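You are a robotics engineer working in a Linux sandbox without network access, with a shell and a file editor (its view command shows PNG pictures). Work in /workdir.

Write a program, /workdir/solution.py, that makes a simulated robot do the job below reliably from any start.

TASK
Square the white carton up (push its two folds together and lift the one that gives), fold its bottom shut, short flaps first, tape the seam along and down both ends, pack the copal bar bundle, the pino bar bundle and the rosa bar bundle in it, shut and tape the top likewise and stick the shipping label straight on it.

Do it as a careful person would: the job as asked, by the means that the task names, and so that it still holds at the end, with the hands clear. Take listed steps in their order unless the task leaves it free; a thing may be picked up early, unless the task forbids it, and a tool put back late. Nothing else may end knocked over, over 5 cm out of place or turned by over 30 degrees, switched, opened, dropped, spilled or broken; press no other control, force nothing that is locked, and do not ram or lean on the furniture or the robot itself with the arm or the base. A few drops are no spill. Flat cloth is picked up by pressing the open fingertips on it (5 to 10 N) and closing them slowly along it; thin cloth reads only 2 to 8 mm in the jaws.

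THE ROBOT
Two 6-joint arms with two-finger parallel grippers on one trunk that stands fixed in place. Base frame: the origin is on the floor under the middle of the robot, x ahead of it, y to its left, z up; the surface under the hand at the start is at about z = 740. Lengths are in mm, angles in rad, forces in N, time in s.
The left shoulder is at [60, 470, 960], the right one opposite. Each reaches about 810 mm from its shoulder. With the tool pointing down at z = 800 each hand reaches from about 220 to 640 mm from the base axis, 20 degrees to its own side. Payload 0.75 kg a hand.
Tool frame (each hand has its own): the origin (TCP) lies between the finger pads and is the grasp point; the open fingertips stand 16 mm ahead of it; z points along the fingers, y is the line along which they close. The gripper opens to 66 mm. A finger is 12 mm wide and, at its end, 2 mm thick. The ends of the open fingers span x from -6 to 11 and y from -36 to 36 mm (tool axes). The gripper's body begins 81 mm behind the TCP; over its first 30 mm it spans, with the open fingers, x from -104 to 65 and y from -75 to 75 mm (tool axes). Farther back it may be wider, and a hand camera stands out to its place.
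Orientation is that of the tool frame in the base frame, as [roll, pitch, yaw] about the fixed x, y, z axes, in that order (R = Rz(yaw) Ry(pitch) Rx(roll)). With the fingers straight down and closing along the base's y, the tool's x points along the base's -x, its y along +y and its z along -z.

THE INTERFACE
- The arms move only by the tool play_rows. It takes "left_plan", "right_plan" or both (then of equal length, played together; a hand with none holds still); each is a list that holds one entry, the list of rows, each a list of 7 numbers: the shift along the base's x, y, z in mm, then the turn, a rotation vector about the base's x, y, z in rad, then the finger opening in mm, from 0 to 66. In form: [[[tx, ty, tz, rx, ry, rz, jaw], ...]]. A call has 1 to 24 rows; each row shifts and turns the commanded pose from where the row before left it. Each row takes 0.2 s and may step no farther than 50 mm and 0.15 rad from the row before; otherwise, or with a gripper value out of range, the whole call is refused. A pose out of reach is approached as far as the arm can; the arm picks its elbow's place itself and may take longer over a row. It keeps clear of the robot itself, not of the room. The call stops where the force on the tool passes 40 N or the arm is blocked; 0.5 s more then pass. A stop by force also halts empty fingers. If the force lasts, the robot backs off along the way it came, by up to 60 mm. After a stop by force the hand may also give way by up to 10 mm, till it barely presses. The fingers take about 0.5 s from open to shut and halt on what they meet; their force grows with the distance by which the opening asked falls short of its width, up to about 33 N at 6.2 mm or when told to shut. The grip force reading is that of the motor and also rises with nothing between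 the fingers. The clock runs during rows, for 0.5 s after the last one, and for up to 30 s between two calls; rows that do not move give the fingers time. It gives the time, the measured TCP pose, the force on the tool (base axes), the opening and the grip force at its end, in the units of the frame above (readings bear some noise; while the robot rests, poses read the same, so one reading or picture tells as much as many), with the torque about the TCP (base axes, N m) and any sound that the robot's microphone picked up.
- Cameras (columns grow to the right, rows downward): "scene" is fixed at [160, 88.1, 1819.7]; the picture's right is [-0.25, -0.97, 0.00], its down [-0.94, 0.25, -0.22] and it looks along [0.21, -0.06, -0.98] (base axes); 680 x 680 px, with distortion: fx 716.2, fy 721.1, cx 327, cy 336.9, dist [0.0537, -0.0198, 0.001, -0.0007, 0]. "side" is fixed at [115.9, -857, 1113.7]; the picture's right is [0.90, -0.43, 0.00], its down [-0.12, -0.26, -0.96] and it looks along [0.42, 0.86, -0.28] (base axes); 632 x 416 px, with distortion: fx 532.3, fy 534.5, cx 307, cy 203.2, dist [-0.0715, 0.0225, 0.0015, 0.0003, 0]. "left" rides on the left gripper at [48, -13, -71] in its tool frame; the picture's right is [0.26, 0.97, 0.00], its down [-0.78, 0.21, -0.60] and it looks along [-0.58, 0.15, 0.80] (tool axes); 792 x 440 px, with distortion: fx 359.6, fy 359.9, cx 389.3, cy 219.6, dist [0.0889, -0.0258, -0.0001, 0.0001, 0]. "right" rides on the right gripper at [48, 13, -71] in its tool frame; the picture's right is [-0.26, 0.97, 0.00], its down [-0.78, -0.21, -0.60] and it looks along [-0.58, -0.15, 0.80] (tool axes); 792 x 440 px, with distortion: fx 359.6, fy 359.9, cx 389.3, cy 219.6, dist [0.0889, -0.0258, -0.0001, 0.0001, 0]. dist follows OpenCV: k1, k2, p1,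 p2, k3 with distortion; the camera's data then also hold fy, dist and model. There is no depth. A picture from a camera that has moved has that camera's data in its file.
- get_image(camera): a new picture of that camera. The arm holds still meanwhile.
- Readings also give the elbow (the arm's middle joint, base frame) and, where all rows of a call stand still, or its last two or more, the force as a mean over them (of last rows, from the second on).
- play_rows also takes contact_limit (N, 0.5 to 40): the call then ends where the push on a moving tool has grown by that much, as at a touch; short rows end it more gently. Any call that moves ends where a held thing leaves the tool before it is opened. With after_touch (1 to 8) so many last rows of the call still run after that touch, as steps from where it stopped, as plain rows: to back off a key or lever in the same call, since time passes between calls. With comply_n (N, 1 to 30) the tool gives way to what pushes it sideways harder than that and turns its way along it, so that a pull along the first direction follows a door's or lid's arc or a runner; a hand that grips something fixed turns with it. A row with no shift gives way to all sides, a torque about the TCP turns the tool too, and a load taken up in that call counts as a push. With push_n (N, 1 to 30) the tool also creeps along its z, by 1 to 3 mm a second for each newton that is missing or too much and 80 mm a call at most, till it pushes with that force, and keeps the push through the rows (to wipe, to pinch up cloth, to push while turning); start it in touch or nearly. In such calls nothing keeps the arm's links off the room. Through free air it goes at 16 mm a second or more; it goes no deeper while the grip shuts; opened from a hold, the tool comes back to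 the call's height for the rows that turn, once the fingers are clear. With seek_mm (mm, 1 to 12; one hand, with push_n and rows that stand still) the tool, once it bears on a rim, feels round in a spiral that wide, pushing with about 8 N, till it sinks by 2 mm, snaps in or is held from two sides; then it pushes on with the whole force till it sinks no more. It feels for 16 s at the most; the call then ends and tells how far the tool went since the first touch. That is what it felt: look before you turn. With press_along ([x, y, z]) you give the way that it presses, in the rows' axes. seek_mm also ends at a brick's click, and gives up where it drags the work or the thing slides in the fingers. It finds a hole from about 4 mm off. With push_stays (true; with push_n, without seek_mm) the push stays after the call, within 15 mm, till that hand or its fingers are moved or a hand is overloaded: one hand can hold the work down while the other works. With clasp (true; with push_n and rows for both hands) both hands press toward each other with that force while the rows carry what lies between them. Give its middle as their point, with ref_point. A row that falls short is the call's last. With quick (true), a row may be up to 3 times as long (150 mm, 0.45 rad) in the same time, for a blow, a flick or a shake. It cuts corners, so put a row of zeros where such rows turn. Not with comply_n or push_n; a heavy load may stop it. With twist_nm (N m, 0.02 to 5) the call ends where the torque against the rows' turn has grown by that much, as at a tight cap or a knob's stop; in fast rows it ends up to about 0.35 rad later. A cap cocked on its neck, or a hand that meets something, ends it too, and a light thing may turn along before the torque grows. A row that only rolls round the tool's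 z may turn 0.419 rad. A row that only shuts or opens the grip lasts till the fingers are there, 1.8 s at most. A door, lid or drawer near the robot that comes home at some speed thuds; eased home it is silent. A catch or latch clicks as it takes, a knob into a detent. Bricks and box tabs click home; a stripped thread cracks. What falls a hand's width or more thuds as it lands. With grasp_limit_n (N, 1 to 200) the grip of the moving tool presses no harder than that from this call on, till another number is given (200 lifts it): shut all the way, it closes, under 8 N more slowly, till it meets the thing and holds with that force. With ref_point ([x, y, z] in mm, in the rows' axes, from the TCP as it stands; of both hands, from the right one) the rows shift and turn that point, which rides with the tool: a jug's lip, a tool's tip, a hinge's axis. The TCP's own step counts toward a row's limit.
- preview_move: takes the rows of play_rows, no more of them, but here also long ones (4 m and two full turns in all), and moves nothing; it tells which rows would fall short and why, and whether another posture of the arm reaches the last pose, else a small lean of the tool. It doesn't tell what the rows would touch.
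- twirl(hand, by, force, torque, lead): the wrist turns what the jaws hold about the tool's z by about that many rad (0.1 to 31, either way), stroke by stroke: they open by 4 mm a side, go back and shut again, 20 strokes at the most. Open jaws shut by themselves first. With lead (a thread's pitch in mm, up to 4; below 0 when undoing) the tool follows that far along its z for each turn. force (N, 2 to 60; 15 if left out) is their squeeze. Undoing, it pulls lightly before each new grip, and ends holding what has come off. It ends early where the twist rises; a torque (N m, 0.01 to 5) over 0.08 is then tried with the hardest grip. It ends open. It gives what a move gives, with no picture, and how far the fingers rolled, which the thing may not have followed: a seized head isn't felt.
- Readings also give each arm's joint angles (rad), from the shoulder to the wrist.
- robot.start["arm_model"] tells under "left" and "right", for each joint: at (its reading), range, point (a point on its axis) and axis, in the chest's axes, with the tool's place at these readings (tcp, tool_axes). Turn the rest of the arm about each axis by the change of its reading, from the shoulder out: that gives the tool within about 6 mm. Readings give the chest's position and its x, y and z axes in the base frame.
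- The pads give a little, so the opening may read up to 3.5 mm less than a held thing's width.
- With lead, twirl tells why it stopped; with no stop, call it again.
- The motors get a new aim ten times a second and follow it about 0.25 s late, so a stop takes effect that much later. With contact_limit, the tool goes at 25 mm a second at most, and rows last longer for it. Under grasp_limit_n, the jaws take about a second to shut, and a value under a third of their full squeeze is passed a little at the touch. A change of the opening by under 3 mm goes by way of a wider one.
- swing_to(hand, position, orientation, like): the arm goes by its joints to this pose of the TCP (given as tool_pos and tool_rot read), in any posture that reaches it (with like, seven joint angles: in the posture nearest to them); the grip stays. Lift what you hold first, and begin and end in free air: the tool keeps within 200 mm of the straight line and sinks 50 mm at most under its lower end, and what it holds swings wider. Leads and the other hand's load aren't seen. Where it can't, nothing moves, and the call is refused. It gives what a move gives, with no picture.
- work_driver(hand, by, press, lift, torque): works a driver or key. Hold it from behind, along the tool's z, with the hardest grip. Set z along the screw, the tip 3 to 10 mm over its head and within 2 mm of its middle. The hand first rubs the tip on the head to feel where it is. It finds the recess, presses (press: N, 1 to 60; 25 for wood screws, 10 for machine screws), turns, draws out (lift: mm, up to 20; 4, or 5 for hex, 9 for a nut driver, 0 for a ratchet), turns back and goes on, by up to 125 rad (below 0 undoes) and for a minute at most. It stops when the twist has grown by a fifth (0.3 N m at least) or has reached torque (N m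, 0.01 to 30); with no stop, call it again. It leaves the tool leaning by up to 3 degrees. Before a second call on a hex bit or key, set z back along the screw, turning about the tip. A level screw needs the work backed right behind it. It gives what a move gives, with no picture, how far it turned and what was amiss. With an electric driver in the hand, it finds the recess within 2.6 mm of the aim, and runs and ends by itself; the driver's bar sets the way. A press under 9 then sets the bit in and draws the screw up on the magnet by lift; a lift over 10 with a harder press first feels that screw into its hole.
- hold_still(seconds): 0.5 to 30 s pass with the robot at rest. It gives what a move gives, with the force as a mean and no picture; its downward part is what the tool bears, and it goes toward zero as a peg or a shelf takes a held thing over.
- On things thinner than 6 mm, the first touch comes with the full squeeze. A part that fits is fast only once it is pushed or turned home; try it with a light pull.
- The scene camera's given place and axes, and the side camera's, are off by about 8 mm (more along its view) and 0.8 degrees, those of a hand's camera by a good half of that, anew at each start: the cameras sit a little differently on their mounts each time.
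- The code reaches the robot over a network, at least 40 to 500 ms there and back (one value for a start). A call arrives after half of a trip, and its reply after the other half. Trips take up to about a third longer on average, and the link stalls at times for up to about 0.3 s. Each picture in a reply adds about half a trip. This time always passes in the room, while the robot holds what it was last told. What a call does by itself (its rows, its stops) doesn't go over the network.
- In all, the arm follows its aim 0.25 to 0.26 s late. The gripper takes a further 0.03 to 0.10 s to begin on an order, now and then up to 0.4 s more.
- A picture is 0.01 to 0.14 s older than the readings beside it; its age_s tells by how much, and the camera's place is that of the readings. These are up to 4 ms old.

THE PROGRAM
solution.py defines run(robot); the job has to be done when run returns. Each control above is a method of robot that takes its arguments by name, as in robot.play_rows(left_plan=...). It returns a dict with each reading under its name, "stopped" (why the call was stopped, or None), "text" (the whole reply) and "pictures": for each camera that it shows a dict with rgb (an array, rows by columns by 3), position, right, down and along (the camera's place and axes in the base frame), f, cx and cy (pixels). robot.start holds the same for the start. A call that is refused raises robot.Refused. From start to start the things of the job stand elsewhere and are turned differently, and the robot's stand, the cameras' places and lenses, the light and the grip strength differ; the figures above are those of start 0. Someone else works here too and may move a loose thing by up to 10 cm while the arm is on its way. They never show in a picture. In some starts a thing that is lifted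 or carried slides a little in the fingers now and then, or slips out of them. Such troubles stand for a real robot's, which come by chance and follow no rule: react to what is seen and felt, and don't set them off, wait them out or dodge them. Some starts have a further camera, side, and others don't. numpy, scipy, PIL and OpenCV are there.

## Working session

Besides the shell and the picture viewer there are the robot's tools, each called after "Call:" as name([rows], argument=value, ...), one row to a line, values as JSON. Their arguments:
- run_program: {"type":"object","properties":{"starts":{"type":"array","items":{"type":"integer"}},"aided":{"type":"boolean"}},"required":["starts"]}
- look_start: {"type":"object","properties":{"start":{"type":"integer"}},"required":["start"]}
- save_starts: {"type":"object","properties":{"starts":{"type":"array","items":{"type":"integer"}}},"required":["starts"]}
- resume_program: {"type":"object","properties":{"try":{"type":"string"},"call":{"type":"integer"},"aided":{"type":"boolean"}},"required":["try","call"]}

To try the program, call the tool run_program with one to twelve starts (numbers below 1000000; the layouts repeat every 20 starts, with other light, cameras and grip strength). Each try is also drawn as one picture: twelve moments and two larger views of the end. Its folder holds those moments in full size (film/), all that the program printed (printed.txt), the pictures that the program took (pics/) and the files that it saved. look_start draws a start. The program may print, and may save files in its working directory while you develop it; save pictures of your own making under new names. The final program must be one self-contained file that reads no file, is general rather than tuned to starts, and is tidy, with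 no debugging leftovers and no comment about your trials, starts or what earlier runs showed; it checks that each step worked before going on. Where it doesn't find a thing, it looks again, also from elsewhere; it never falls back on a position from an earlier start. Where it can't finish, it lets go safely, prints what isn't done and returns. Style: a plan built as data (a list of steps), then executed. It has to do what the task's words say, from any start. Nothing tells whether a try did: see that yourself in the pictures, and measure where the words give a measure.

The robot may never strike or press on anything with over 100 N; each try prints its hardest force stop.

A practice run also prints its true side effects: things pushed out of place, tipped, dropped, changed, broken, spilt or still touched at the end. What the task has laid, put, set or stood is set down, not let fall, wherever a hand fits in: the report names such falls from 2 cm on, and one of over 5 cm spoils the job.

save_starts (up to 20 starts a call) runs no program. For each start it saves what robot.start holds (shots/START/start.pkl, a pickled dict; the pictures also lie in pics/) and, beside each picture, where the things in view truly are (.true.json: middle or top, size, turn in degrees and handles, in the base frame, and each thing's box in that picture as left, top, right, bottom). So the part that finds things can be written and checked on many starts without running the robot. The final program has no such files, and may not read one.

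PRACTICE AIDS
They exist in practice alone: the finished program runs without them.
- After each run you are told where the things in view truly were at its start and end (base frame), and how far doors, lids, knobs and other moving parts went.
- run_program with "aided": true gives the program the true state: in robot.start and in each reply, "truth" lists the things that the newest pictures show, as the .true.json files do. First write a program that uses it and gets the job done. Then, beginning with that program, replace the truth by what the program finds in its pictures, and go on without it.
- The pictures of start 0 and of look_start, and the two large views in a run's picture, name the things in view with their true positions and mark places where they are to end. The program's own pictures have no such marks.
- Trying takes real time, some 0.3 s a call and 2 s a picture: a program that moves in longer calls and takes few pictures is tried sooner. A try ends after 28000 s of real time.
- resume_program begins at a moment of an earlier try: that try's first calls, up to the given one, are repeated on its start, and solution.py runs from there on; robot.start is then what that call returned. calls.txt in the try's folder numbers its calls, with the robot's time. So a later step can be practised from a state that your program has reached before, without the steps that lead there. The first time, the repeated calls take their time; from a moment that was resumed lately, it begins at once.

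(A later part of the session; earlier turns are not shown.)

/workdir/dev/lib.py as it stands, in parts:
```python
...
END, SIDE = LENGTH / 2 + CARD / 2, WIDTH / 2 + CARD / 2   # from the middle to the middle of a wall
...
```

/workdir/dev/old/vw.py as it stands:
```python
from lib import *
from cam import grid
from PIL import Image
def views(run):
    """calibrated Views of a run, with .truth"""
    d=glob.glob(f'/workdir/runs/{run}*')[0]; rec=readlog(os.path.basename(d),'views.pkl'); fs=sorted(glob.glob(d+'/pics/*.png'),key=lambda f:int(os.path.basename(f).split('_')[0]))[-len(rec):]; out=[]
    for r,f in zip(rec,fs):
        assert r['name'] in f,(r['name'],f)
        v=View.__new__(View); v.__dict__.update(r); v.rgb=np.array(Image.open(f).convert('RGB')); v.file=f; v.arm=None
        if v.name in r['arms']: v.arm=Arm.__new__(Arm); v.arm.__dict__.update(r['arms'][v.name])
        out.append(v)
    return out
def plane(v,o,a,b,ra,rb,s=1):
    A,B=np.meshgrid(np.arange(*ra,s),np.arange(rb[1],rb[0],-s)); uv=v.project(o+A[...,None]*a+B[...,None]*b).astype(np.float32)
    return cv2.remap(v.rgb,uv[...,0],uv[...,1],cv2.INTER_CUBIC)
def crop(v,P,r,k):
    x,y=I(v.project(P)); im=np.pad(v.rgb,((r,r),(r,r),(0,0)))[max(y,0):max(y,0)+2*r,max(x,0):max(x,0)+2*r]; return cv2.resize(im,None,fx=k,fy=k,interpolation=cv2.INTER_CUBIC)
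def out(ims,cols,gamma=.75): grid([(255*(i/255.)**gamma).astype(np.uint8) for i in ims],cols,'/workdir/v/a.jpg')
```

Call:
run_program(starts=[48,49,50,51,52,53,54,55,56,57], aided=true)

```text
start 48: the program ran to its end; ended at 609 s after 338 calls; force stops 0; side effects: none; picture: runs/067_start48/film.png
truly, at the start (base frame, mm): white carton middle [410.0, -164.0, 742.0], turned -118.0 degrees; copal bar bundle middle [386.0, 20.0, 753.0], turned -86.0 degrees; white carton inside top [373.0, -145.0, 808.0], turned -118.0 degrees; pino bar bundle middle [423.0, 98.0, 753.0], turned -93.0 degrees; rosa bar bundle middle [419.0, 229.0, 753.0], turned 135.0 degrees; shipping label middle [614.0, 134.0, 815.0], turned -105.0 degrees; white carton left bottom flap middle [360.0, -93.0, 748.0], turned to 0.0 degrees (shut 90.0, open 0.0); white carton front bottom flap middle [338.0, -126.0, 742.0], turned to 0.0 degrees (shut 90.0, open 0.0); white carton back bottom flap middle [278.0, -241.0, 750.0], turned to 0.0 degrees (shut 90.0, open 0.0); white carton left wall middle [429.0, -129.0, 748.0], turned to 2.0 degrees (shut 90.0, open 0.0); white carton right bottom flap middle [263.0, -279.0, 744.0], turned to -0.0 degrees (shut 90.0, open 0.0); white carton back wall middle [350.0, -279.0, 750.0], turned to 178.0 degrees (shut 90.0, open 0.0); label feeder middle [651.0, 125.0, 777.0], turned -105.0 degrees; white carton right wall middle [331.0, -315.0, 744.0], turned to 2.0 degrees (shut 90.0, open 0.0); white carton left top flap middle [497.0, -165.0, 748.0], turned to 0.0 degrees (shut 90.0, open 0.0); white carton front top flap middle [482.0, -202.0, 742.0], turned to 0.0 degrees (shut 90.0, open 0.0)
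truly, at the end (base frame, mm): white carton middle [412.0, -106.0, 854.0], turned 137.0 degrees; copal bar bundle middle [621.0, 265.0, 753.0], turned -115.0 degrees; white carton inside top [366.0, -155.0, 896.0], turned 137.0 degrees; pino bar bundle middle [497.0, 177.0, 753.0], turned -66.0 degrees; rosa bar bundle middle [419.0, 229.0, 753.0], turned 135.0 degrees; shipping label middle [614.0, 134.0, 815.0], turned -105.0 degrees; white carton right bottom flap middle [311.0, -105.0, 897.0], turned to 91.8 degrees (shut 90.0, open 0.0); white carton back bottom flap middle [342.0, -178.0, 902.0], turned to 90.3 degrees (shut 90.0, open 0.0); white carton right wall middle [287.0, -82.0, 854.0], turned to 89.2 degrees (shut 90.0, open 0.0); white carton back wall middle [320.0, -203.0, 854.0], turned to 90.8 degrees (shut 90.0, open 0.0); white carton front bottom flap middle [389.0, -130.0, 902.0], turned to 90.4 degrees (shut 90.0, open 0.0); white carton left bottom flap middle [420.0, -204.0, 898.0], turned to 90.3 degrees (shut 90.0, open 0.0); white carton right top flap middle [287.0, -82.0, 777.0], turned to -0.0 degrees (shut 90.0, open 0.0); white carton left wall middle [444.0, -227.0, 854.0], turned to 89.2 degrees (shut 90.0, open 0.0); white carton back top flap middle [319.0, -203.0, 773.0], turned to -0.7 degrees (shut 90.0, open 0.0); white carton front top flap middle [411.0, -107.0, 773.0], turned to 1.6 degrees (shut 90.0, open 0.0)
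truly, parts that move: white carton left bottom flap turns from 90 (shut) to 0 (open) degrees: 0 at the start, -1.4 to 147.2 on the way, 90.3 at the end; white carton front bottom flap turns from 90 (shut) to 0 (open) degrees: 0 at the start, -0.6 to 90.4 on the way, 90.4 at the end; white carton back bottom flap turns from 90 (shut) to 0 (open) degrees: 0 at the start, -0.7 to 90.5 on the way, 90.3 at the end; white carton left wall turns from 90 (shut) to 0 (open) degrees: 2 at the start, 2 to 135 on the way, 89.2 at the end; white carton right bottom flap turns from 90 (shut) to 0 (open) degrees: -0 at the start, -1.2 to 152.2 on the way, 91.8 at the end; white carton back wall turns from 90 (shut) to 0 (open) degrees: 178 at the start, 45 to 178 on the way, 90.8 at the end; white carton right wall turns from 90 (shut) to 0 (open) degrees: 2 at the start, 2 to 135 on the way, 89.2 at the end; white carton left top flap turns from 90 (shut) to 0 (open) degrees: 0 at the start, 0 to 0 on the way, -0 at the end

start 49: the program ran to its end; ended at 457 s after 251 calls; force stops 0; side effects: none; picture: runs/067_start49/film.png
truly, at the start (base frame, mm): white carton middle [371.0, -207.0, 742.0], turned -60.0 degrees; copal bar bundle middle [370.0, -26.0, 753.0], turned -81.0 degrees; white carton inside top [335.0, -229.0, 808.0], turned -60.0 degrees; pino bar bundle middle [296.0, 41.0, 753.0], turned -91.0 degrees; rosa bar bundle middle [332.0, 183.0, 753.0], turned 60.0 degrees; shipping label middle [537.0, 45.0, 815.0], turned -89.0 degrees; white carton back wall middle [437.0, -319.0, 750.0], turned to 178.0 degrees (shut 90.0, open 0.0); white carton left wall middle [351.0, -173.0, 748.0], turned to 2.0 degrees (shut 90.0,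 open 0.0); white carton back bottom flap middle [367.0, -361.0, 750.0], turned to 0.0 degrees (shut 90.0, open 0.0); white carton front bottom flap middle [301.0, -249.0, 742.0], turned to 0.0 degrees (shut 90.0, open 0.0); white carton left bottom flap middle [284.0, -212.0, 748.0], turned to 0.0 degrees (shut 90.0, open 0.0); white carton back top flap middle [507.0, -278.0, 750.0], turned to 0.0 degrees (shut 90.0, open 0.0); white carton front top flap middle [441.0, -166.0, 742.0], turned to 0.0 degrees (shut 90.0, open 0.0); white carton right wall middle [457.0, -354.0, 744.0], turned to 2.0 degrees (shut 90.0, open 0.0); white carton left top flap middle [417.0, -134.0, 748.0], turned to 0.0 degrees (shut 90.0, open 0.0); white carton right bottom flap middle [391.0, -393.0, 744.0], turned to -0.0 degrees (shut 90.0, open 0.0)
truly, at the end (base frame, mm): white carton middle [353.0, -127.0, 854.0], turned 133.0 degrees; copal bar bundle middle [552.0, 228.0, 753.0], turned -90.0 degrees; white carton inside top [304.0, -173.0, 896.0], turned 133.0 degrees; pino bar bundle middle [533.0, 150.0, 753.0], turned 91.0 degrees; rosa bar bundle middle [350.0, 239.0, 753.0], turned 65.0 degrees; shipping label middle [537.0, 45.0, 815.0], turned -89.0 degrees; white carton back bottom flap middle [275.0, -207.0, 927.0], turned to 41.8 degrees (shut 90.0, open 0.0); white carton left bottom flap middle [355.0, -229.0, 899.0], turned to 88.5 degrees (shut 90.0, open 0.0); white carton back wall middle [258.0, -222.0, 854.0], turned to 87.8 degrees (shut 90.0, open 0.0); white carton right bottom flap middle [256.0, -120.0, 902.0], turned to 83.1 degrees (shut 90.0, open 0.0); white carton front bottom flap middle [352.0, -128.0, 935.0], turned to 1.3 degrees (shut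 90.0, open 0.0); white carton right wall middle [233.0, -97.0, 854.0], turned to 92.2 degrees (shut 90.0, open 0.0); white carton left wall middle [378.0, -253.0, 854.0], turned to 92.2 degrees (shut 90.0, open 0.0); white carton back top flap middle [259.0, -221.0, 773.0], turned to 1.9 degrees (shut 90.0, open 0.0); white carton right top flap middle [233.0, -97.0, 777.0], turned to -0.0 degrees (shut 90.0, open 0.0); white carton left top flap middle [378.0, -253.0, 777.0], turned to -0.0 degrees (shut 90.0, open 0.0)
truly, parts that move: white carton back wall turns from 90 (shut) to 0 (open) degrees: 178 at the start, 45 to 178 on the way, 87.8 at the end; white carton left wall turns from 90 (shut) to 0 (open) degrees: 2 at the start, 2 to 135 on the way, 92.2 at the end; white carton back bottom flap turns from 90 (shut) to 0 (open) degrees: 0 at the start, -0.4 to 75.2 on the way, 41.8 at the end; white carton front bottom flap turns from 90 (shut) to 0 (open) degrees: 0 at the start, -0.9 to 11.8 on the way, 1.3 at the end; white carton left bottom flap turns from 90 (shut) to 0 (open) degrees: 0 at the start, -1.4 to 146.7 on the way, 88.5 at the end; white carton back top flap turns from 90 (shut) to 0 (open) degrees: 0 at the start, -2.9 to 5.5 on the way, 1.9 at the end; white carton front top flap turns from 90 (shut) to 0 (open) degrees: 0 at the start, -5 to 5.7 on the way, -1 at the end; white carton right wall turns from 90 (shut) to 0 (open) degrees: 2 at the start, 2 to 135 on the way, 92.2 at the end

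start 50: the program ran to its end; ended at 1002 s after 438 calls; force stops 1, the hardest at 50 N; side effects: none; picture: runs/067_start50/film.png
truly, at the start (base frame, mm): white carton middle [293.0, -84.0, 742.0], turned -73.0 degrees; copal bar bundle middle [321.0, 84.0, 753.0], turned -96.0 degrees; white carton inside top [253.0, -96.0, 808.0], turned -73.0 degrees; pino bar bundle middle [318.0, 175.0, 753.0], turned -91.0 degrees; rosa bar bundle middle [381.0, 285.0, 753.0], turned -94.0 degrees; shipping label middle [500.0, 154.0, 815.0], turned -76.0 degrees; white carton front top flap middle [371.0, -60.0, 742.0], turned to 0.0 degrees (shut 90.0, open 0.0); white carton left top flap middle [355.0, -23.0, 748.0], turned to 0.0 degrees (shut 90.0, open 0.0); white carton left wall middle [281.0, -45.0, 748.0], turned to 2.0 degrees (shut 90.0, open 0.0); white carton back wall middle [330.0, -208.0, 750.0], turned to 178.0 degrees (shut 90.0, open 0.0); white carton back top flap middle [408.0, -184.0, 750.0], turned to 0.0 degrees (shut 90.0, open 0.0); white carton front bottom flap middle [215.0, -107.0, 742.0], turned to 0.0 degrees (shut 90.0, open 0.0); white carton left bottom flap middle [207.0, -68.0, 748.0], turned to 0.0 degrees (shut 90.0, open 0.0); white carton right top flap middle [416.0, -224.0, 744.0], turned to -0.0 degrees (shut 90.0, open 0.0); white carton back bottom flap middle [253.0, -231.0, 750.0], turned to 0.0 degrees (shut 90.0, open 0.0); leaflet middle [614.0, -179.0, 873.0], turned -89.0 degrees
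truly, at the end (base frame, mm): white carton middle [287.0, -235.0, 790.0], turned 128.0 degrees; copal bar bundle middle [297.0, -217.0, 760.0], turned -142.0 degrees; white carton inside top [340.0, -194.0, 748.0], turned 128.0 degrees; pino bar bundle middle [375.0, -161.0, 760.0], turned -142.0 degrees; rosa bar bundle middle [338.0, -192.0, 760.0], turned -143.0 degrees; shipping label middle [500.0, 154.0, 815.0], turned -76.0 degrees; white carton front top flap middle [268.0, -250.0, 860.0], turned to -47.9 degrees (shut 90.0, open 0.0); white carton right top flap middle [295.0, -136.0, 833.0], turned to 92.5 degrees (shut 90.0, open 0.0); white carton back top flap middle [413.0, -138.0, 859.0], turned to -50.5 degrees (shut 90.0, open 0.0); white carton right wall middle [275.0, -110.0, 790.0], turned to 89.9 degrees (shut 90.0, open 0.0); white carton left top flap middle [385.0, -253.0, 835.0], turned to 89.1 degrees (shut 90.0, open 0.0); white carton back wall middle [393.0, -153.0, 790.0], turned to 90.1 degrees (shut 90.0, open 0.0); white carton left wall middle [406.0, -279.0, 790.0], turned to 89.9 degrees (shut 90.0, open 0.0); white carton front bottom flap middle [314.0, -215.0, 742.0], turned to 90.0 degrees (shut 90.0, open 0.0); white carton left bottom flap middle [385.0, -253.0, 745.0], turned to 89.6 degrees (shut 90.0, open 0.0); white carton back bottom flap middle [367.0, -174.0, 742.0], turned to 90.0 degrees (shut 90.0, open 0.0)
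truly, parts that move: white carton front top flap turns from 90 (shut) to 0 (open) degrees: 0 at the start, -79 to 2.8 on the way, -47.9 at the end; white carton left top flap turns from 90 (shut) to 0 (open) degrees: 0 at the start, 0 to 147.3 on the way, 89.1 at the end; white carton left wall turns from 90 (shut) to 0 (open) degrees: 2 at the start, 2 to 135 on the way, 89.9 at the end; white carton back wall turns from 90 (shut) to 0 (open) degrees: 178 at the start, 45 to 178 on the way, 90.1 at the end; white carton back top flap turns from 90 (shut) to 0 (open) degrees: 0 at the start, -79.3 to 0.9 on the way, -50.5 at the end; white carton front bottom flap turns from 90 (shut) to 0 (open) degrees: 0 at the start, 0 to 90.4 on the way, 90 at the end; white carton left bottom flap turns from 90 (shut) to 0 (open) degrees: 0 at the start, -0.7 to 146.9 on the way, 89.6 at the end; white carton right top flap turns from 90 (shut) to 0 (open) degrees: -0 at the start, -0 to 152.9 on the way, 92.5 at the end

start 51: the program ran to its end; ended at 699 s after 369 calls; force stops 1, the hardest at 40 N; side effects: none; picture: runs/067_start51/film.png
truly, at the start (base frame, mm): white carton middle [455.0, -188.0, 742.0], turned -84.0 degrees; copal bar bundle middle [458.0, 188.0, 753.0], turned 104.0 degrees; white carton inside top [413.0, -192.0, 808.0], turned -84.0 degrees; pino bar bundle middle [346.0, -4.0, 753.0], turned -91.0 degrees; rosa bar bundle middle [353.0, 75.0, 753.0], turned -87.0 degrees; shipping label middle [514.0, 32.0, 815.0], turned -95.0 degrees; white carton front bottom flap middle [374.0, -196.0, 742.0], turned to 0.0 degrees (shut 90.0, open 0.0); white carton left bottom flap middle [373.0, -156.0, 748.0],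 turned to 0.0 degrees (shut 90.0, open 0.0); white carton back bottom flap middle [388.0, -326.0, 750.0], turned to 0.0 degrees (shut 90.0, open 0.0); white carton left wall middle [450.0, -148.0, 748.0], turned to 2.0 degrees (shut 90.0, open 0.0); white carton back wall middle [469.0, -317.0, 750.0], turned to 178.0 degrees (shut 90.0, open 0.0); white carton right bottom flap middle [396.0, -365.0, 744.0], turned to -0.0 degrees (shut 90.0, open 0.0); white carton left top flap middle [527.0, -140.0, 748.0], turned to 0.0 degrees (shut 90.0, open 0.0); white carton front top flap middle [536.0, -179.0, 742.0], turned to 0.0 degrees (shut 90.0, open 0.0); white carton back top flap middle [549.0, -308.0, 750.0], turned to 0.0 degrees (shut 90.0, open 0.0); red tape gun middle [421.0, -509.0, 769.0], turned 6.0 degrees
truly, at the end (base frame, mm): white carton middle [319.0, 93.0, 854.0], turned 95.0 degrees; copal bar bundle middle [458.0, 188.0, 753.0], turned 104.0 degrees; white carton inside top [251.0, 87.0, 893.0], turned 95.0 degrees; pino bar bundle middle [339.0, 295.0, 753.0], turned -66.0 degrees; rosa bar bundle middle [338.0, 234.0, 753.0], turned -76.0 degrees; shipping label middle [512.0, 50.0, 815.0], turned -104.0 degrees; white carton right bottom flap middle [243.0, 162.0, 895.0], turned to 90.0 degrees (shut 90.0, open 0.0); white carton left bottom flap middle [258.0, 15.0, 896.0], turned to 90.0 degrees (shut 90.0, open 0.0); white carton right wall middle [243.0, 195.0, 851.0], turned to 88.2 degrees (shut 90.0, open 0.0); white carton left wall middle [262.0, -18.0, 852.0], turned to 88.2 degrees (shut 90.0, open 0.0); white carton back bottom flap middle [217.0, 88.0, 898.0], turned to 90.3 degrees (shut 90.0, open 0.0); white carton front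 bottom flap middle [284.0, 90.0, 901.0], turned to 90.3 degrees (shut 90.0, open 0.0); white carton back wall middle [186.0, 85.0, 848.0], turned to 91.8 degrees (shut 90.0, open 0.0); white carton right top flap middle [247.0, 195.0, 774.0], turned to 0.7 degrees (shut 90.0, open 0.0); white carton left top flap middle [265.0, -19.0, 774.0], turned to -1.5 degrees (shut 90.0, open 0.0); white carton back top flap middle [189.0, 85.0, 767.0], turned to -0.1 degrees (shut 90.0, open 0.0)
truly, parts that move: white carton front bottom flap turns from 90 (shut) to 0 (open) degrees: 0 at the start, 0 to 90.4 on the way, 90.3 at the end; white carton left bottom flap turns from 90 (shut) to 0 (open) degrees: 0 at the start, -0.4 to 147.6 on the way, 90 at the end; white carton back bottom flap turns from 90 (shut) to 0 (open) degrees: 0 at the start, -1.1 to 90.4 on the way, 90.3 at the end; white carton left wall turns from 90 (shut) to 0 (open) degrees: 2 at the start, 2 to 135 on the way, 88.2 at the end; white carton back wall turns from 90 (shut) to 0 (open) degrees: 178 at the start, 45 to 178 on the way, 91.8 at the end; white carton right bottom flap turns from 90 (shut) to 0 (open) degrees: -0 at the start, -1.3 to 147.8 on the way, 90 at the end; white carton left top flap turns from 90 (shut) to 0 (open) degrees: 0 at the start, -4.6 to 0.3 on the way, -1.5 at the end; white carton front top flap turns from 90 (shut) to 0 (open) degrees: 0 at the start, 0 to 5.3 on the way, 1.2 at the end

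start 52: the program ran to its end; ended at 1050 s after 487 calls; force stops 0; side effects: none; picture: runs/067_start52/film.png
truly, at the start (base frame, mm): white carton middle [446.0, -233.0, 742.0], turned -80.0 degrees; copal bar bundle middle [343.0, -68.0, 753.0], turned -93.0 degrees; white carton inside top [405.0, -240.0, 808.0], turned -80.0 degrees; pino bar bundle middle [360.0, 3.0, 753.0], turned -99.0 degrees; rosa bar bundle middle [330.0, 162.0, 753.0], turned 55.0 degrees; shipping label middle [516.0, -31.0, 815.0], turned -79.0 degrees; white carton left bottom flap middle [363.0, -207.0, 748.0], turned to 0.0 degrees (shut 90.0, open 0.0); white carton front bottom flap middle [366.0, -247.0, 742.0], turned to 0.0 degrees (shut 90.0, open 0.0); white carton left wall middle [439.0, -194.0, 748.0], turned to 2.0 degrees (shut 90.0, open 0.0); white carton back bottom flap middle [389.0, -375.0, 750.0], turned to 0.0 degrees (shut 90.0, open 0.0); white carton left top flap middle [515.0, -180.0, 748.0], turned to 0.0 degrees (shut 90.0, open 0.0); white carton back wall middle [469.0, -361.0, 750.0], turned to 178.0 degrees (shut 90.0, open 0.0); label feeder middle [553.0, -24.0, 777.0], turned -79.0 degrees; white carton front top flap middle [526.0, -219.0, 742.0], turned to 0.0 degrees (shut 90.0, open 0.0); white carton right bottom flap middle [400.0, -414.0, 744.0], turned to -0.0 degrees (shut 90.0, open 0.0); white carton back top flap middle [549.0, -347.0, 750.0], turned to 0.0 degrees (shut 90.0, open 0.0)
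truly, at the end (base frame, mm): white carton middle [309.0, -210.0, 790.0], turned 139.0 degrees; pino bar bundle middle [384.0, -123.0, 760.0], turned -131.0 degrees; shipping label middle [332.0, -176.0, 840.0], turned -127.0 degrees; red tape gun middle [466.0, -649.0, 769.0], turned 4.0 degrees; white carton left top flap middle [408.0, -209.0, 834.0], turned to 89.9 degrees (shut 90.0, open 0.0); white carton front top flap middle [331.0, -185.0, 838.0], turned to 90.3 degrees (shut 90.0, open 0.0); white carton left wall middle [433.0, -230.0, 790.0], turned to 89.4 degrees (shut 90.0, open 0.0); white carton back top flap middle [375.0, -134.0, 838.0], turned to 90.3 degrees (shut 90.0, open 0.0)
truly, parts that move: white carton left bottom flap turns from 90 (shut) to 0 (open) degrees: 0 at the start, -0.4 to 147.4 on the way, 89.6 at the end; white carton front bottom flap turns from 90 (shut) to 0 (open) degrees: 0 at the start, 0 to 90.4 on the way, 90 at the end; white carton left wall turns from 90 (shut) to 0 (open) degrees: 2 at the start, 2 to 135 on the way, 89.4 at the end; white carton back bottom flap turns from 90 (shut) to 0 (open) degrees: 0 at the start, -0.9 to 90.4 on the way, 90 at the end; white carton left top flap turns from 90 (shut) to 0 (open) degrees: 0 at the start, 0 to 147.5 on the way, 89.9 at the end; white carton back wall turns from 90 (shut) to 0 (open) degrees: 178 at the start, 45 to 178 on the way, 90.6 at the end; white carton front top flap turns from 90 (shut) to 0 (open) degrees: 0 at the start, -62.3 to 90.4 on the way, 90.3 at the end; white carton right bottom flap turns from 90 (shut) to 0 (open) degrees: -0 at the start, -1.3 to 152 on the way, 89.8 at the end

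start 53: the program ran to its end; ended at 248 s after 154 calls; force stops 0; side effects: none; picture: runs/067_start53/film.png
truly, at the start (base frame, mm): white carton middle [449.0, -223.0, 742.0], turned -85.0 degrees; copal bar bundle middle [340.0, -18.0, 753.0], turned -82.0 degrees; white carton inside top [407.0, -227.0, 808.0], turned -85.0 degrees; pino bar bundle middle [363.0, 47.0, 753.0], turned -90.0 degrees; rosa bar bundle middle [366.0, 208.0, 753.0], turned -165.0 degrees; shipping label middle [510.0, 9.0, 815.0], turned -88.0 degrees; white carton back bottom flap middle [380.0, -360.0, 750.0], turned to 0.0 degrees (shut 90.0, open 0.0); white carton back wall middle [461.0, -353.0, 750.0], turned to 178.0 degrees (shut 90.0, open 0.0); white carton front bottom flap middle [368.0, -231.0, 742.0], turned to 0.0 degrees (shut 90.0, open 0.0); white carton left bottom flap middle [368.0, -191.0, 748.0], turned to 0.0 degrees (shut 90.0, open 0.0); white carton right bottom flap middle [388.0, -400.0, 744.0], turned to -0.0 degrees (shut 90.0, open 0.0); white carton left wall middle [445.0, -183.0, 748.0], turned to 2.0 degrees (shut 90.0, open 0.0); white carton back top flap middle [542.0, -345.0, 750.0], turned to 0.0 degrees (shut 90.0, open 0.0); white carton front top flap middle [530.0, -216.0, 742.0], turned to 0.0 degrees (shut 90.0, open 0.0); white carton left top flap middle [522.0, -176.0, 748.0], turned to 0.0 degrees (shut 90.0, open 0.0); leaflet middle [734.0, -241.0, 873.0], turned -90.0 degrees
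truly, at the end (base frame, mm): white carton middle [401.0, -149.0, 742.0], turned -93.0 degrees; copal bar bundle middle [280.0, 218.0, 753.0], turned 180.0 degrees; white carton inside top [359.0, -147.0, 808.0], turned -93.0 degrees; pino bar bundle middle [519.0, 141.0, 753.0], turned -90.0 degrees; rosa bar bundle middle [366.0, 208.0, 753.0], turned -165.0 degrees; shipping label middle [510.0, 10.0, 815.0], turned -88.0 degrees; white carton back bottom flap middle [314.0, -275.0, 750.0], turned to 0.0 degrees (shut 90.0, open 0.0); white carton back wall middle [395.0, -278.0, 750.0], turned to 178.0 degrees (shut 90.0, open 0.0); white carton left bottom flap middle [326.0, -105.0, 748.0], turned to 0.0 degrees (shut 90.0, open 0.0); white carton front bottom flap middle [320.0, -145.0, 742.0], turned to 0.1 degrees (shut 90.0, open 0.0); white carton left wall middle [403.0, -108.0, 748.0], turned to 2.0 degrees (shut 90.0, open 0.0); label feeder middle [548.0, 11.0, 777.0], turned -88.0 degrees; white carton back top flap middle [477.0, -282.0, 750.0], turned to 0.0 degrees (shut 90.0, open 0.0); white carton left top flap middle [480.0, -112.0, 748.0], turned to 0.4 degrees (shut 90.0, open 0.0); white carton front top flap middle [482.0, -152.0, 742.0], turned to -0.1 degrees (shut 90.0, open 0.0)
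truly, parts that move: white carton back bottom flap turns from 90 (shut) to 0 (open) degrees: 0 at the start, 0 to 0 on the way, 0 at the end; white carton back wall turns from 90 (shut) to 0 (open) degrees: 178 at the start, 178 to 178 on the way, 178 at the end; white carton front bottom flap turns from 90 (shut) to 0 (open) degrees: 0 at the start, 0 to 0.1 on the way, 0.1 at the end; white carton left bottom flap turns from 90 (shut) to 0 (open) degrees: 0 at the start, 0 to 0 on the way, 0 at the end; white carton right bottom flap turns from 90 (shut) to 0 (open) degrees: -0 at the start, -0 to -0 on the way, -0 at the end; white carton left wall turns from 90 (shut) to 0 (open) degrees: 2 at the start, 2 to 2 on the way, 2 at the end; white carton back top flap turns from 90 (shut) to 0 (open) degrees: 0 at the start, 0 to 0 on the way, 0 at the end; white carton front top flap turns from 90 (shut) to 0 (open) degrees: 0 at the start, -0.1 to 0.2 on the way, -0.1 at the end

start 54: the program ran to its end; ended at 421 s after 231 calls; force stops 0; side effects: none; picture: runs/067_start54/film.png
truly, at the start (base frame, mm): white carton middle [423.0, -187.0, 742.0], turned -127.0 degrees; copal bar bundle middle [304.0, -9.0, 753.0], turned -86.0 degrees; white carton inside top [389.0, -162.0, 808.0], turned -127.0 degrees; pino bar bundle middle [387.0, 62.0, 753.0], turned -93.0 degrees; rosa bar bundle middle [384.0, 184.0, 753.0], turned 39.0 degrees; shipping label middle [532.0, 54.0, 815.0], turned -94.0 degrees; white carton front bottom flap middle [357.0, -139.0, 742.0], turned to 0.0 degrees (shut 90.0, open 0.0); white carton left bottom flap middle [384.0, -109.0, 748.0], turned to 0.0 degrees (shut 90.0, open 0.0); white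 carton back bottom flap middle [280.0, -243.0, 750.0], turned to 0.0 degrees (shut 90.0, open 0.0); white carton left wall middle [447.0, -155.0, 748.0], turned to 2.0 degrees (shut 90.0, open 0.0); white carton back wall middle [345.0, -292.0, 750.0], turned to 178.0 degrees (shut 90.0, open 0.0); white carton right bottom flap middle [259.0, -278.0, 744.0], turned to -0.0 degrees (shut 90.0, open 0.0); white carton right wall middle [321.0, -324.0, 744.0], turned to 2.0 degrees (shut 90.0, open 0.0); white carton left top flap middle [509.0, -201.0, 748.0], turned to 0.0 degrees (shut 90.0, open 0.0); white carton front top flap middle [488.0, -236.0, 742.0], turned to 0.0 degrees (shut 90.0, open 0.0); white carton back top flap middle [411.0, -340.0, 750.0], turned to 0.0 degrees (shut 90.0, open 0.0)
truly, at the end (base frame, mm): white carton middle [426.0, -116.0, 854.0], turned 143.0 degrees; copal bar bundle middle [575.0, 253.0, 753.0], turned -139.0 degrees; white carton inside top [385.0, -169.0, 896.0], turned 143.0 degrees; pino bar bundle middle [517.0, 223.0, 753.0], turned -139.0 degrees; rosa bar bundle middle [415.0, 238.0, 753.0], turned 42.0 degrees; shipping label middle [532.0, 54.0, 815.0], turned -94.0 degrees; white carton back bottom flap middle [339.0, -218.0, 935.0], turned to -0.5 degrees (shut 90.0, open 0.0); white carton right bottom flap middle [321.0, -122.0, 910.0], turned to 68.6 degrees (shut 90.0, open 0.0); white carton front bottom flap middle [426.0, -115.0, 935.0], turned to -1.3 degrees (shut 90.0, open 0.0); white carton right wall middle [298.0, -102.0, 854.0], turned to 87.1 degrees (shut 90.0, open 0.0); white carton back wall middle [339.0, -218.0, 854.0], turned to 92.9 degrees (shut 90.0, open 0.0); white carton left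 bottom flap middle [442.0, -211.0, 897.0], turned to 92.0 degrees (shut 90.0, open 0.0); white carton right top flap middle [298.0, -102.0, 777.0], turned to -0.0 degrees (shut 90.0, open 0.0); white carton back top flap middle [339.0, -218.0, 773.0], turned to 0.4 degrees (shut 90.0, open 0.0); white carton left wall middle [467.0, -232.0, 854.0], turned to 87.1 degrees (shut 90.0, open 0.0); white carton front top flap middle [425.0, -116.0, 773.0], turned to 0.6 degrees (shut 90.0, open 0.0)
truly, parts that move: white carton front bottom flap turns from 90 (shut) to 0 (open) degrees: 0 at the start, -1.3 to 0.2 on the way, -1.3 at the end; white carton left bottom flap turns from 90 (shut) to 0 (open) degrees: 0 at the start, -0.8 to 151.9 on the way, 92 at the end; white carton back bottom flap turns from 90 (shut) to 0 (open) degrees: 0 at the start, -0.5 to 0 on the way, -0.5 at the end; white carton left wall turns from 90 (shut) to 0 (open) degrees: 2 at the start, 2 to 135 on the way, 87.1 at the end; white carton back wall turns from 90 (shut) to 0 (open) degrees: 178 at the start, 45 to 178 on the way, 92.9 at the end; white carton right bottom flap turns from 90 (shut) to 0 (open) degrees: -0 at the start, -1.3 to 117.7 on the way, 68.6 at the end; white carton right wall turns from 90 (shut) to 0 (open) degrees: 2 at the start, 2 to 135 on the way, 87.1 at the end; white carton left top flap turns from 90 (shut) to 0 (open) degrees: 0 at the start, 0 to 0 on the way, -0 at the end

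start 55: the program ran to its end; ended at 1044 s after 489 calls; force stops 1, the hardest at 49 N; side effects: none; picture: runs/067_start55/film.png
truly, at the start (base frame, mm): white carton middle [321.0, -147.0, 742.0], turned -102.0 degrees; copal bar bundle middle [371.0, 21.0, 753.0], turned -90.0 degrees; white carton inside top [280.0, -139.0, 808.0], turned -102.0 degrees; pino bar bundle middle [362.0, 102.0, 753.0], turned -85.0 degrees; rosa bar bundle middle [344.0, 240.0, 753.0], turned 149.0 degrees; shipping label middle [531.0, 178.0, 815.0], turned -116.0 degrees; white carton left wall middle [330.0, -108.0, 748.0], turned to 2.0 degrees (shut 90.0, open 0.0); white carton left top flap middle [405.0, -124.0, 748.0], turned to 0.0 degrees (shut 90.0, open 0.0); white carton left bottom flap middle [254.0, -92.0, 748.0], turned to 0.0 degrees (shut 90.0, open 0.0); white carton front top flap middle [401.0, -164.0, 742.0], turned to 0.0 degrees (shut 90.0, open 0.0); white carton front bottom flap middle [242.0, -130.0, 742.0], turned to 0.0 degrees (shut 90.0, open 0.0); white carton back wall middle [295.0, -274.0, 750.0], turned to 178.0 degrees (shut 90.0, open 0.0); white carton back top flap middle [374.0, -291.0, 750.0], turned to 0.0 degrees (shut 90.0, open 0.0); white carton back bottom flap middle [215.0, -258.0, 750.0], turned to 0.0 degrees (shut 90.0, open 0.0); label feeder middle [565.0, 161.0, 777.0], turned -116.0 degrees; white carton right wall middle [286.0, -314.0, 744.0], turned to 2.0 degrees (shut 90.0, open 0.0)
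truly, at the end (base frame, mm): white carton middle [314.0, -203.0, 790.0], turned 137.0 degrees; pino bar bundle middle [388.0, -115.0, 760.0], turned -133.0 degrees; shipping label middle [338.0, -175.0, 840.0], turned -133.0 degrees; clear sliding lid middle [365.0, 668.0, 749.0], turned -90.0 degrees; red tape gun middle [509.0, -517.0, 769.0], turned 11.0 degrees; white carton left top flap middle [411.0, -203.0, 834.0], turned to 90.0 degrees (shut 90.0, open 0.0); white carton front top flap middle [337.0, -179.0, 838.0], turned to 90.3 degrees (shut 90.0, open 0.0); white carton left wall middle [436.0, -225.0, 790.0], turned to 87.8 degrees (shut 90.0, open 0.0); canela bar bundle middle [535.0, 663.0, 757.0], turned 0.0 degrees; white carton back top flap middle [379.0, -126.0, 838.0], turned to 90.2 degrees (shut 90.0, open 0.0)
truly, parts that move: white carton left wall turns from 90 (shut) to 0 (open) degrees: 2 at the start, 2 to 135 on the way, 87.8 at the end; white carton left top flap turns from 90 (shut) to 0 (open) degrees: 0 at the start, 0 to 147.2 on the way, 90 at the end; white carton left bottom flap turns from 90 (shut) to 0 (open) degrees: 0 at the start, -0.3 to 147.6 on the way, 89.7 at the end; white carton front top flap turns from 90 (shut) to 0 (open) degrees: 0 at the start, -80.8 to 90.4 on the way, 90.3 at the end; white carton front bottom flap turns from 90 (shut) to 0 (open) degrees: 0 at the start, -1.4 to 90.4 on the way, 90 at the end; white carton back wall turns from 90 (shut) to 0 (open) degrees: 178 at the start, 45 to 178 on the way, 92.2 at the end; white carton back top flap turns from 90 (shut) to 0 (open) degrees: 0 at the start, -76.9 to 90.4 on the way, 90.2 at the end; white carton back bottom flap turns from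 90 (shut) to 0 (open) degrees: 0 at the start, -1.5 to 90.4 on the way, 90 at the end

start 56: the program ran to its end; ended at 792 s after 391 calls; force stops 0; side effects: none; picture: runs/067_start56/film.png
truly, at the start (base frame, mm): white carton middle [384.0, -191.0, 742.0], turned -100.0 degrees; copal bar bundle middle [384.0, -14.0, 753.0], turned -85.0 degrees; white carton inside top [343.0, -183.0, 808.0], turned -100.0 degrees; pino bar bundle middle [347.0, 69.0, 753.0], turned -98.0 degrees; rosa bar bundle middle [360.0, 159.0, 753.0], turned -73.0 degrees; shipping label middle [544.0, 97.0, 815.0], turned -106.0 degrees; white carton back wall middle [360.0, -318.0, 750.0], turned to 178.0 degrees (shut 90.0, open 0.0); white carton left wall middle [391.0, -151.0, 748.0], turned to 2.0 degrees (shut 90.0, open 0.0); white carton front bottom flap middle [304.0, -176.0, 742.0], turned to 0.0 degrees (shut 90.0, open 0.0); white carton back bottom flap middle [280.0, -304.0, 750.0], turned to 0.0 degrees (shut 90.0, open 0.0); white carton left bottom flap middle [315.0, -137.0, 748.0], turned to 0.0 degrees (shut 90.0, open 0.0); white carton front top flap middle [464.0, -205.0, 742.0], turned to 0.0 degrees (shut 90.0, open 0.0); white carton back top flap middle [440.0, -333.0, 750.0], turned to 0.0 degrees (shut 90.0, open 0.0); white carton left top flap middle [467.0, -165.0, 748.0], turned to 0.0 degrees (shut 90.0, open 0.0); white carton right wall middle [353.0, -358.0, 744.0], turned to 2.0 degrees (shut 90.0, open 0.0); white carton right bottom flap middle [277.0, -344.0, 744.0], turned to -0.0 degrees (shut 90.0, open 0.0)
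truly, at the end (base frame, mm): white carton middle [253.0, -116.0, 790.0], turned 103.0 degrees; copal bar bundle middle [283.0, -135.0, 797.0], turned -164.0 degrees; white carton inside top [318.0, -101.0, 748.0], turned 103.0 degrees; pino bar bundle middle [363.0, -82.0, 760.0], turned -167.0 degrees; rosa bar bundle middle [360.0, 219.0, 753.0], turned -90.0 degrees; shipping label middle [544.0, 97.0, 815.0], turned -106.0 degrees; white carton right top flap middle [292.0, 7.0, 867.0], turned to -1.1 degrees (shut 90.0, open 0.0); white carton front top flap middle [229.0, -122.0, 861.0], turned to -46.2 degrees (shut 90.0, open 0.0); white carton left top flap middle [341.0, -199.0, 867.0], turned to 5.0 degrees (shut 90.0, open 0.0); white carton right wall middle [292.0, 6.0, 790.0], turned to 87.0 degrees (shut 90.0, open 0.0); white carton back top flap middle [405.0, -73.0, 860.0], turned to -48.1 degrees (shut 90.0, open 0.0); white carton left wall middle [342.0, -201.0, 790.0], turned to 87.0 degrees (shut 90.0, open 0.0); white carton right bottom flap middle [301.0, -25.0, 745.0], turned to 89.6 degrees (shut 90.0, open 0.0); white carton back wall middle [381.0, -79.0, 790.0], turned to 93.0 degrees (shut 90.0, open 0.0); white carton left bottom flap middle [332.0, -170.0, 745.0], turned to 89.7 degrees (shut 90.0, open 0.0); white carton front bottom flap middle [285.0, -108.0, 742.0], turned to 90.0 degrees (shut 90.0, open 0.0)
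truly, parts that move: white carton back wall turns from 90 (shut) to 0 (open) degrees: 178 at the start, 45 to 178 on the way, 93 at the end; white carton left wall turns from 90 (shut) to 0 (open) degrees: 2 at the start, 2 to 135 on the way, 87 at the end; white carton front bottom flap turns from 90 (shut) to 0 (open) degrees: 0 at the start, 0 to 90.4 on the way, 90 at the end; white carton back bottom flap turns from 90 (shut) to 0 (open) degrees: 0 at the start, -0.3 to 90.4 on the way, 90 at the end; white carton left bottom flap turns from 90 (shut) to 0 (open) degrees: 0 at the start, 0 to 147.3 on the way, 89.7 at the end; white carton front top flap turns from 90 (shut) to 0 (open) degrees: 0 at the start, -60.9 to 2.2 on the way, -46.2 at the end; white carton back top flap turns from 90 (shut) to 0 (open) degrees: 0 at the start, -63.1 to 1.4 on the way, -48.1 at the end; white carton left top flap turns from 90 (shut) to 0 (open) degrees: 0 at the start, 0 to 19.8 on the way, 5 at the end

start 57: the program ran to its end; ended at 991 s after 542 calls; force stops 0; side effects: none; picture: runs/067_start57/film.png
truly, at the start (base frame, mm): white carton middle [350.0, -34.0, 742.0], turned -86.0 degrees; copal bar bundle middle [479.0, 112.0, 753.0], turned -94.0 degrees; white carton inside top [308.0, -36.0, 808.0], turned -86.0 degrees; pino bar bundle middle [376.0, 180.0, 753.0], turned -95.0 degrees; rosa bar bundle middle [376.0, 319.0, 753.0], turned -74.0 degrees; shipping label middle [549.0, 239.0, 815.0], turned -108.0 degrees; white carton left wall middle [347.0, 6.0, 748.0], turned to 2.0 degrees (shut 90.0, open 0.0); white carton left top flap middle [425.0, 11.0, 748.0], turned to 0.0 degrees (shut 90.0, open 0.0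); white carton left bottom flap middle [270.0, 1.0, 748.0], turned to 0.0 degrees (shut 90.0, open 0.0); white carton front top flap middle [431.0, -28.0, 742.0], turned to 0.0 degrees (shut 90.0, open 0.0); white carton front bottom flap middle [269.0, -39.0, 742.0], turned to 0.0 degrees (shut 90.0, open 0.0); white carton back wall middle [359.0, -163.0, 750.0], turned to 178.0 degrees (shut 90.0, open 0.0); white carton back top flap middle [440.0, -158.0, 750.0], turned to 0.0 degrees (shut 90.0, open 0.0); white carton back bottom flap middle [277.0, -169.0, 750.0], turned to 0.0 degrees (shut 90.0, open 0.0); white carton right wall middle [361.0, -204.0, 744.0], turned to 2.0 degrees (shut 90.0, open 0.0); white carton right top flap middle [438.0, -198.0, 744.0], turned to -0.0 degrees (shut 90.0, open 0.0)
truly, at the end (base frame, mm): white carton middle [319.0, -213.0, 790.0], turned 138.0 degrees; pino bar bundle middle [393.0, -125.0, 760.0], turned -132.0 degrees; shipping label middle [341.0, -187.0, 840.0], turned -132.0 degrees; red tape gun middle [502.0, -393.0, 769.0], turned -5.0 degrees; white carton left top flap middle [416.0, -211.0, 834.0], turned to 89.7 degrees (shut 90.0, open 0.0); white carton front top flap middle [341.0, -188.0, 838.0], turned to 90.1 degrees (shut 90.0, open 0.0); white carton left wall middle [441.0, -232.0, 790.0], turned to 87.7 degrees (shut 90.0, open 0.0); clear sliding lid middle [365.0, 768.0, 749.0], turned -90.0 degrees; white carton back top flap middle [382.0, -134.0, 838.0], turned to 90.0 degrees (shut 90.0, open 0.0)
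truly, parts that move: white carton left wall turns from 90 (shut) to 0 (open) degrees: 2 at the start, 2 to 135 on the way, 87.7 at the end; white carton left top flap turns from 90 (shut) to 0 (open) degrees: 0 at the start, 0 to 146.4 on the way, 89.7 at the end; white carton left bottom flap turns from 90 (shut) to 0 (open) degrees: 0 at the start, -1.1 to 146.9 on the way, 89.7 at the end; white carton front top flap turns from 90 (shut) to 0 (open) degrees: 0 at the start, -59.4 to 90.4 on the way, 90.1 at the end; white carton front bottom flap turns from 90 (shut) to 0 (open) degrees: 0 at the start, -1.9 to 90.4 on the way, 90 at the end; white carton back wall turns from 90 (shut) to 0 (open) degrees: 178 at the start, 45 to 178 on the way, 92.3 at the end; white carton back top flap turns from 90 (shut) to 0 (open) degrees: 0 at the start, -65.1 to 90.4 on the way, 90 at the end; white carton back bottom flap turns from 90 (shut) to 0 (open) degrees: 0 at the start, -0.8 to 90.4 on the way, 90 at the end
```

```bash
cd /workdir/runs && cat > ../dev/f <<'E'
#!/bin/bash
# f RUN [width] : only failures with their step header and the last sighting
for d in /workdir/runs/$1*; do echo "* $(basename $d)"; awk '/^=/{h=$0; s=""} /^see|^grip/{s=$0} /^!!|BAD|LOST|EXC|thud|^#[0-9]|^END \[/{if(h)print h; h=""; if(s&&s!=$0&&/^!!/)print s; s=""; print}' $d/out.txt | sed 's/Could not//; s/; .*;.*//' | cut -c1-${2:-150}; done
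E
chmod +x ../dev/f; ../dev/f 067
```

```text
* 067_start48
=4 make_room #58 96s
see copal #66 [389 28 3] s[7,7] moved[0 -1 -1] err[1 -1 -1 -1]
!!  lay the copal bundle aside: the copal bundle is not in the hand.
=9 fold_short_flaps #177 264s [360 -149 -39] k-90 z114 o90 f[0 -1 -1 -1]
see carton #188 [364 -152 -40] k-90 z114 o89 f[3 76 3 86] s[7,7] moved[3 -3 -1] err[1 -1 0 -1 1 3 -3 3 -2]
!!  fold the short bottom flaps: the short flaps do not stay down.
=14 check_tape #256 443s
see carton #264 [369 -149 -42] k-89 z114 o90 f[89 90 90 90] s[8] moved[-2 1 0] err[0 -1 0 0 1 -1 -2 0 -1]
!!  check the tape on the bottom: the tape has gaps.
=14 check_tape #321 581s
see carton #329 [370 -147 -42] k-89 z114 o90 f[89 90 90 90] s[8] moved[0 1 0] err[0 -1 0 0 1 -1 -2 0 0]
!!  check the tape on the bottom: the tape has gaps.
see carton #338 [371 -147 -43] k-90 z114 o90 f[89 90 91 90] s[8] moved[1 0 0] err[1 -1 0 -1 0 -1 -2 0 0]
!! Not done: check the tape on the bottom
END [370 -146 -42] k-90 z114 o89 f[90 92 90 90] low [2 0 -1 0] copal[-97 481 0]/18/0 pino[-128 333 0]/67/0 rosa[-221 318 0]/88/0 label[-13 380 75]/28/
* 067_start49
=10 fold_long_flaps #195 347s [370 -156 -41] k-90 z114 o89 f[-1 80 0 89]
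see carton #206 [326 -183 -49] k-89 z115 o92 f[90 90 90 90] s[1,5] moved[-44 -27 -8] err[0 1 -1 0 -1 78 3 50 1] BAD
!!  fold the long bottom flaps: a long flap stands open.
=10 fold_long_flaps #236 422s
#240 play_rows | l [324 -126 909] F[-3 3 -1] w54 | r [326 -153 906] F[0 1 2] w0
!!  fold the long bottom flaps: a move was cut short (stopped in row 5 (left hand): the held thing left the tool; the commanded pose is now the measur
see carton #251 [308 -181 -48] k-89 z112 o91 f[4 82 38 87] s[1,7] moved[-46 -28 -5] err[0 0 -2 0 -1 3 -1 -4 -2]
!! Not done: fold the long bottom flaps
END [308 -181 -48] k-90 z114 o92 f[1 83 42 88] low [-1 0 2 0] copal[-127 455 0]/47/0 pino[-83 388 0]/48/0 rosa[-273 314 0]/22/0 label[-3 319 75]/48/0
* 067_start50
=19 pack #284 648s [315 -64 -74] k90 z50 o90 f[-48 0 -51 7]
#292 play_rows | l [333 361 768] F[0 0 1] w25 | r [318 -501 1044] F[0 0 0] w66
!!  pack the copal bundle: a move was cut short (stopped in row 8 (left hand): the force on the tool passed its limit at 50 N (the readings are from a
=25 fold_long_flaps #399 904s [340 -194 -52] k90 z50 o90 f[-48 92 -50 89]
!!  fold the long top flaps: a move was cut short (out of reach).
=25 fold_long_flaps #424 967s [344 -195 -52] k90 z50 o90 f[-48 92 -50 89]
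!!  fold the long top flaps: a move was cut short (out of reach).
see carton #438 [344 -194 -52] k89 z49 o90 f[-44 91 -50 87] s[8] moved[0 0 0] err[0 0 -1 0 0 4 -1 0 -2]
!! Not done: fold the long top flaps
END [344 -195 -52] k90 z50 o90 f[-48 92 -50 89] low [90 90 90 90] copal[-8 -48 8]/0/0 pino[-5 48 8]/0/0 rosa[-3 0 8]/-1/0 label[-178 339 75]/66/0
* 067_start51
=5 bring #81 131s
#102 play_rows | l [385 -23 760] F[-2 4 1] w0 | r [394 -314 752] F[3 3 4] w0
!!  place the flat carton: a move was cut short (stopped in row 13 (right hand): the force on the tool passed its limit at 40 N (the readings are from
=6 square_up #141 221s [379 -120 -78]
see carton #147 [379 -119 -78] s[8] moved[-1 -1 0] err[0 0 2 0]
!!  square the carton: the finger slips over the fold.
=14 check_tape #287 515s
see carton #295 [370 -151 -43] k-90 z115 o88 f[89 90 90 90] s[8] moved[-1 0 0] err[0 1 1 0 0 -1 0 -1 0]
!!  check the tape on the bottom: the tape has gaps.
=12 tape_seam #326 601s
grip gun #334 meant[45 -2 -23]/46.0/-0.3 seen[45 -4 -26]/44.3/-0.7 true[47 -3 -22]/46.6/-1.5 s[5] w22.0 roller err[1 -2 12] BAD
=14 check_tape #352 667s
see carton #360 [257 82 -85] k-88 z113 o88 f[89 90 90 90] s[1,7] moved[-114 231 -41] err[0 0 2 0 0 -1 0 0 0]
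!!  check the tape on the bottom: the tape has gaps.
see carton #369 [257 84 -84] k-87 z113 o87 f[90 90 90 90] s[7,1] moved[0 2 0] err[1 2 1 0 -1 -1 0 -1 0]
!! Not done: check the tape on the bottom
END [257 82 -84] k-87 z111 o88 f[90 90 90 90] low [1 1 0 -2] copal[-81 213 0]/-81/0 pino[-198 104 0]/-71/0 rosa[-137 98 0]/-81/0 label[61 255 75]/71/0
* 067_start52
=19 pack #312 640s [310 -68 -67] k90 z50 o89 f[-47 0 -48 8]
see carton #332 [308 -66 -67] k90 z51 o89 f[-44 11 -47 12] s[8] moved[-2 -1 0] err[0 2 1 0 -1 3 11 2 3] BAD
=31 stick_label #460 964s
see carton #484 [357 -161 -41] k90 z50 o90 f[90 90 91 90] s[8] moved[-1 0 0] err[1 1 0 0 0 0 -1 0 0]
!! The carton is packed,taped and labelled.
END [356 -162 -41] k90 z50 o89 f[90 91 90 90] low [90 90 90 90] copal[-5 -48 8]/1/0 pino[-1 48 8]/1/0 rosa[-2 0 8]/-0/0 label[-5 -26 100]/5/0
* 067_start53
=5 bring #81 127s [449 -221 -84]
see carton #108 [399 -152 -89] s[9] moved[40 -34 -11] err[-1 -1 4 0]
!!  place the flat carton: the carton does not stay where it is put.
=5 bring #117 187s [400 -152 -89]
see carton #145 [402 -146 -92] s[9] moved[43 -28 -14] err[0 0 4 0]
!!  place the flat carton: the carton does not stay where it is put.
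see carton #154 [402 -146 -92] s[9] moved[0 0 0] err[0 0 4 0]
!! Not done: place the flat carton
END [402 -146 -92] low [0 0 0 0] copal[-361 -137 0]/3/0 pino[-295 105 0]/-87/0 rosa[-355 -51 0]/18/0 label[-163 102 75]/-85/0
* 067_start54
=9 fold_short_flaps #191 327s [364 -152 -39] k-90 z114 o87 f[-1 1 0 -1]
see carton #202 [374 -163 -39] k-90 z113 o88 f[-1 64 0 86] s[8] moved[9 -11 0] err[1 0 -1 0 0 0 -1 0 -3]
!!  fold the short bottom flaps: the short flaps do not stay down.
=9 fold_short_flaps #211 373s
see carton #222 [380 -171 -39] k-90 z114 o87 f[-1 67 0 89] s[8] moved[7 -8 0] err[1 0 0 0 0 0 -2 0 -3]
!!  fold the short bottom flaps: the short flaps do not stay down.
see carton #231 [381 -171 -39] k-90 z114 o88 f[-1 66 0 89] s[8] moved[0 0 0] err[1 0 0 0 0 0 -2 1 -3]
!! Not done: fold the short bottom flaps
END [380 -171 -38] k-90 z114 o87 f[-1 69 0 92] low [1 0 0 0] copal[-103 451 0]/-12/0 pino[-131 391 0]/-12/0 rosa[-221 341 0]/-11/0 label[-16 266 75]/3
* 067_start55
=19 pack #291 614s [346 -82 -62] k90 z50 o88 f[-48 0 -47 10]
#299 play_rows | l [349 355 768] F[-1 0 1] w16 | r [319 -498 1046] F[0 0 1] w66
!!  pack the copal bundle: a move was cut short (stopped in row 8 (left hand): the force on the tool passed its limit at 49 N (the readings are from a
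=31 stick_label #464 977s
see carton #486 [357 -155 -43] k90 z50 o88 f[91 90 90 90] s[8] moved[0 0 0] err[0 0 0 0 0 1 -1 0 0]
!! The carton is packed,taped and labelled.
END [357 -155 -43] k90 z50 o88 f[90 91 90 90] low [90 90 90 90] copal[-3 -48 8]/1/0 pino[-3 48 8]/-0/0 rosa[1 -2 8]/-0/0 label[1 -30 100]/-0/0
* 067_start56
=11 take_gun #187 350s [359 -150 -42] k-90 z114 o88 f[90 91 90 90]
#197 play_rows | l [330 -130 910] F[-1 3 5] w54 | r [393 -570 853] F[0 0 2] w0
!!  take the tape gun for the bottom: a move was cut short (stopped in row 8 (right hand): the held thing left the tool; the commanded pose is now the
see carton #209 [360 -152 -42] k-90 z115 o87 f[90 90 90 90] s[5,5] moved[-1 -3 0] err[1 0 1 0 0 37 -1 37 1] BAD
=21 part_bundles #367 728s [320 -98 -76] k90 z50 o87 f[-46 -1 -48 5]
!!  part the packed bundles: the bundles do not part.
=21 part_bundles #379 758s
!!  part the packed bundles: the bundles do not part.
see carton #391 [320 -98 -77] k90 z51 o87 f[-44 2 -47 7] s[7,2] moved[-1 -1 0] err[1 1 0 0 0 3 3 1 2]
!! Not done: part the packed bundles
END [319 -100 -76] k90 z50 o87 f[-46 -1 -48 5] low [90 90 90 90] copal[29 -42 44]/3/29 pino[-4 48 8]/-0/0 rosa[-298 115 0]/77/0 label[-137 266 75]/61/
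* 067_start57
=14 check_tape #175 330s
see carton #181 [374 -155 -43] k-89 z115 o89 f[89 90 90 90] s[8] moved[0 1 1] err[0 -1 1 0 1 -1 -2 0 0]
!!  check the tape on the bottom: the tape has gaps.
=16 turn_over #264 481s [350 -110 -59] k-90 z114 o88 f[90 92 90 90]
see carton #282 [354 -108 -90] k89 z53 o89 f[-1 -2 -1 -5] s[6,1] moved[4 1 0] err[-1 9 -6 0 1 -1 -2 0 -23] BAD
=29 check_tape #449 809s
see carton #455 [362 -163 -42] k89 z51 o87 f[89 90 89 90] s[8] moved[-1 -1 0] err[0 -1 1 0 -1 -1 -1 -1 0]
!!  check the tape on the top: the tape has gaps.
=31 stick_label #517 934s
see carton #539 [361 -163 -43] k89 z51 o88 f[89 90 89 90] s[7,7] moved[-2 1 0] err[0 -1 1 -1 0 -1 -1 -1 0]
!! The carton is packed,taped and labelled.
END [361 -162 -42] k90 z50 o88 f[90 91 90 90] low [90 90 90 90] copal[-7 -47 8]/1/0 pino[0 48 8]/-0/0 rosa[-4 2 8]/1/0 label[2 -33 100]/-0/0
```

```bash
cd /workdir/dev && export OMP_NUM_THREADS=1 && ./vw.py 067_48 261 264 067_51 292 295 067_57 178 181 067_57 452 455 r=140 s=360 cols=4 z=10
```

```text
(no output)
```

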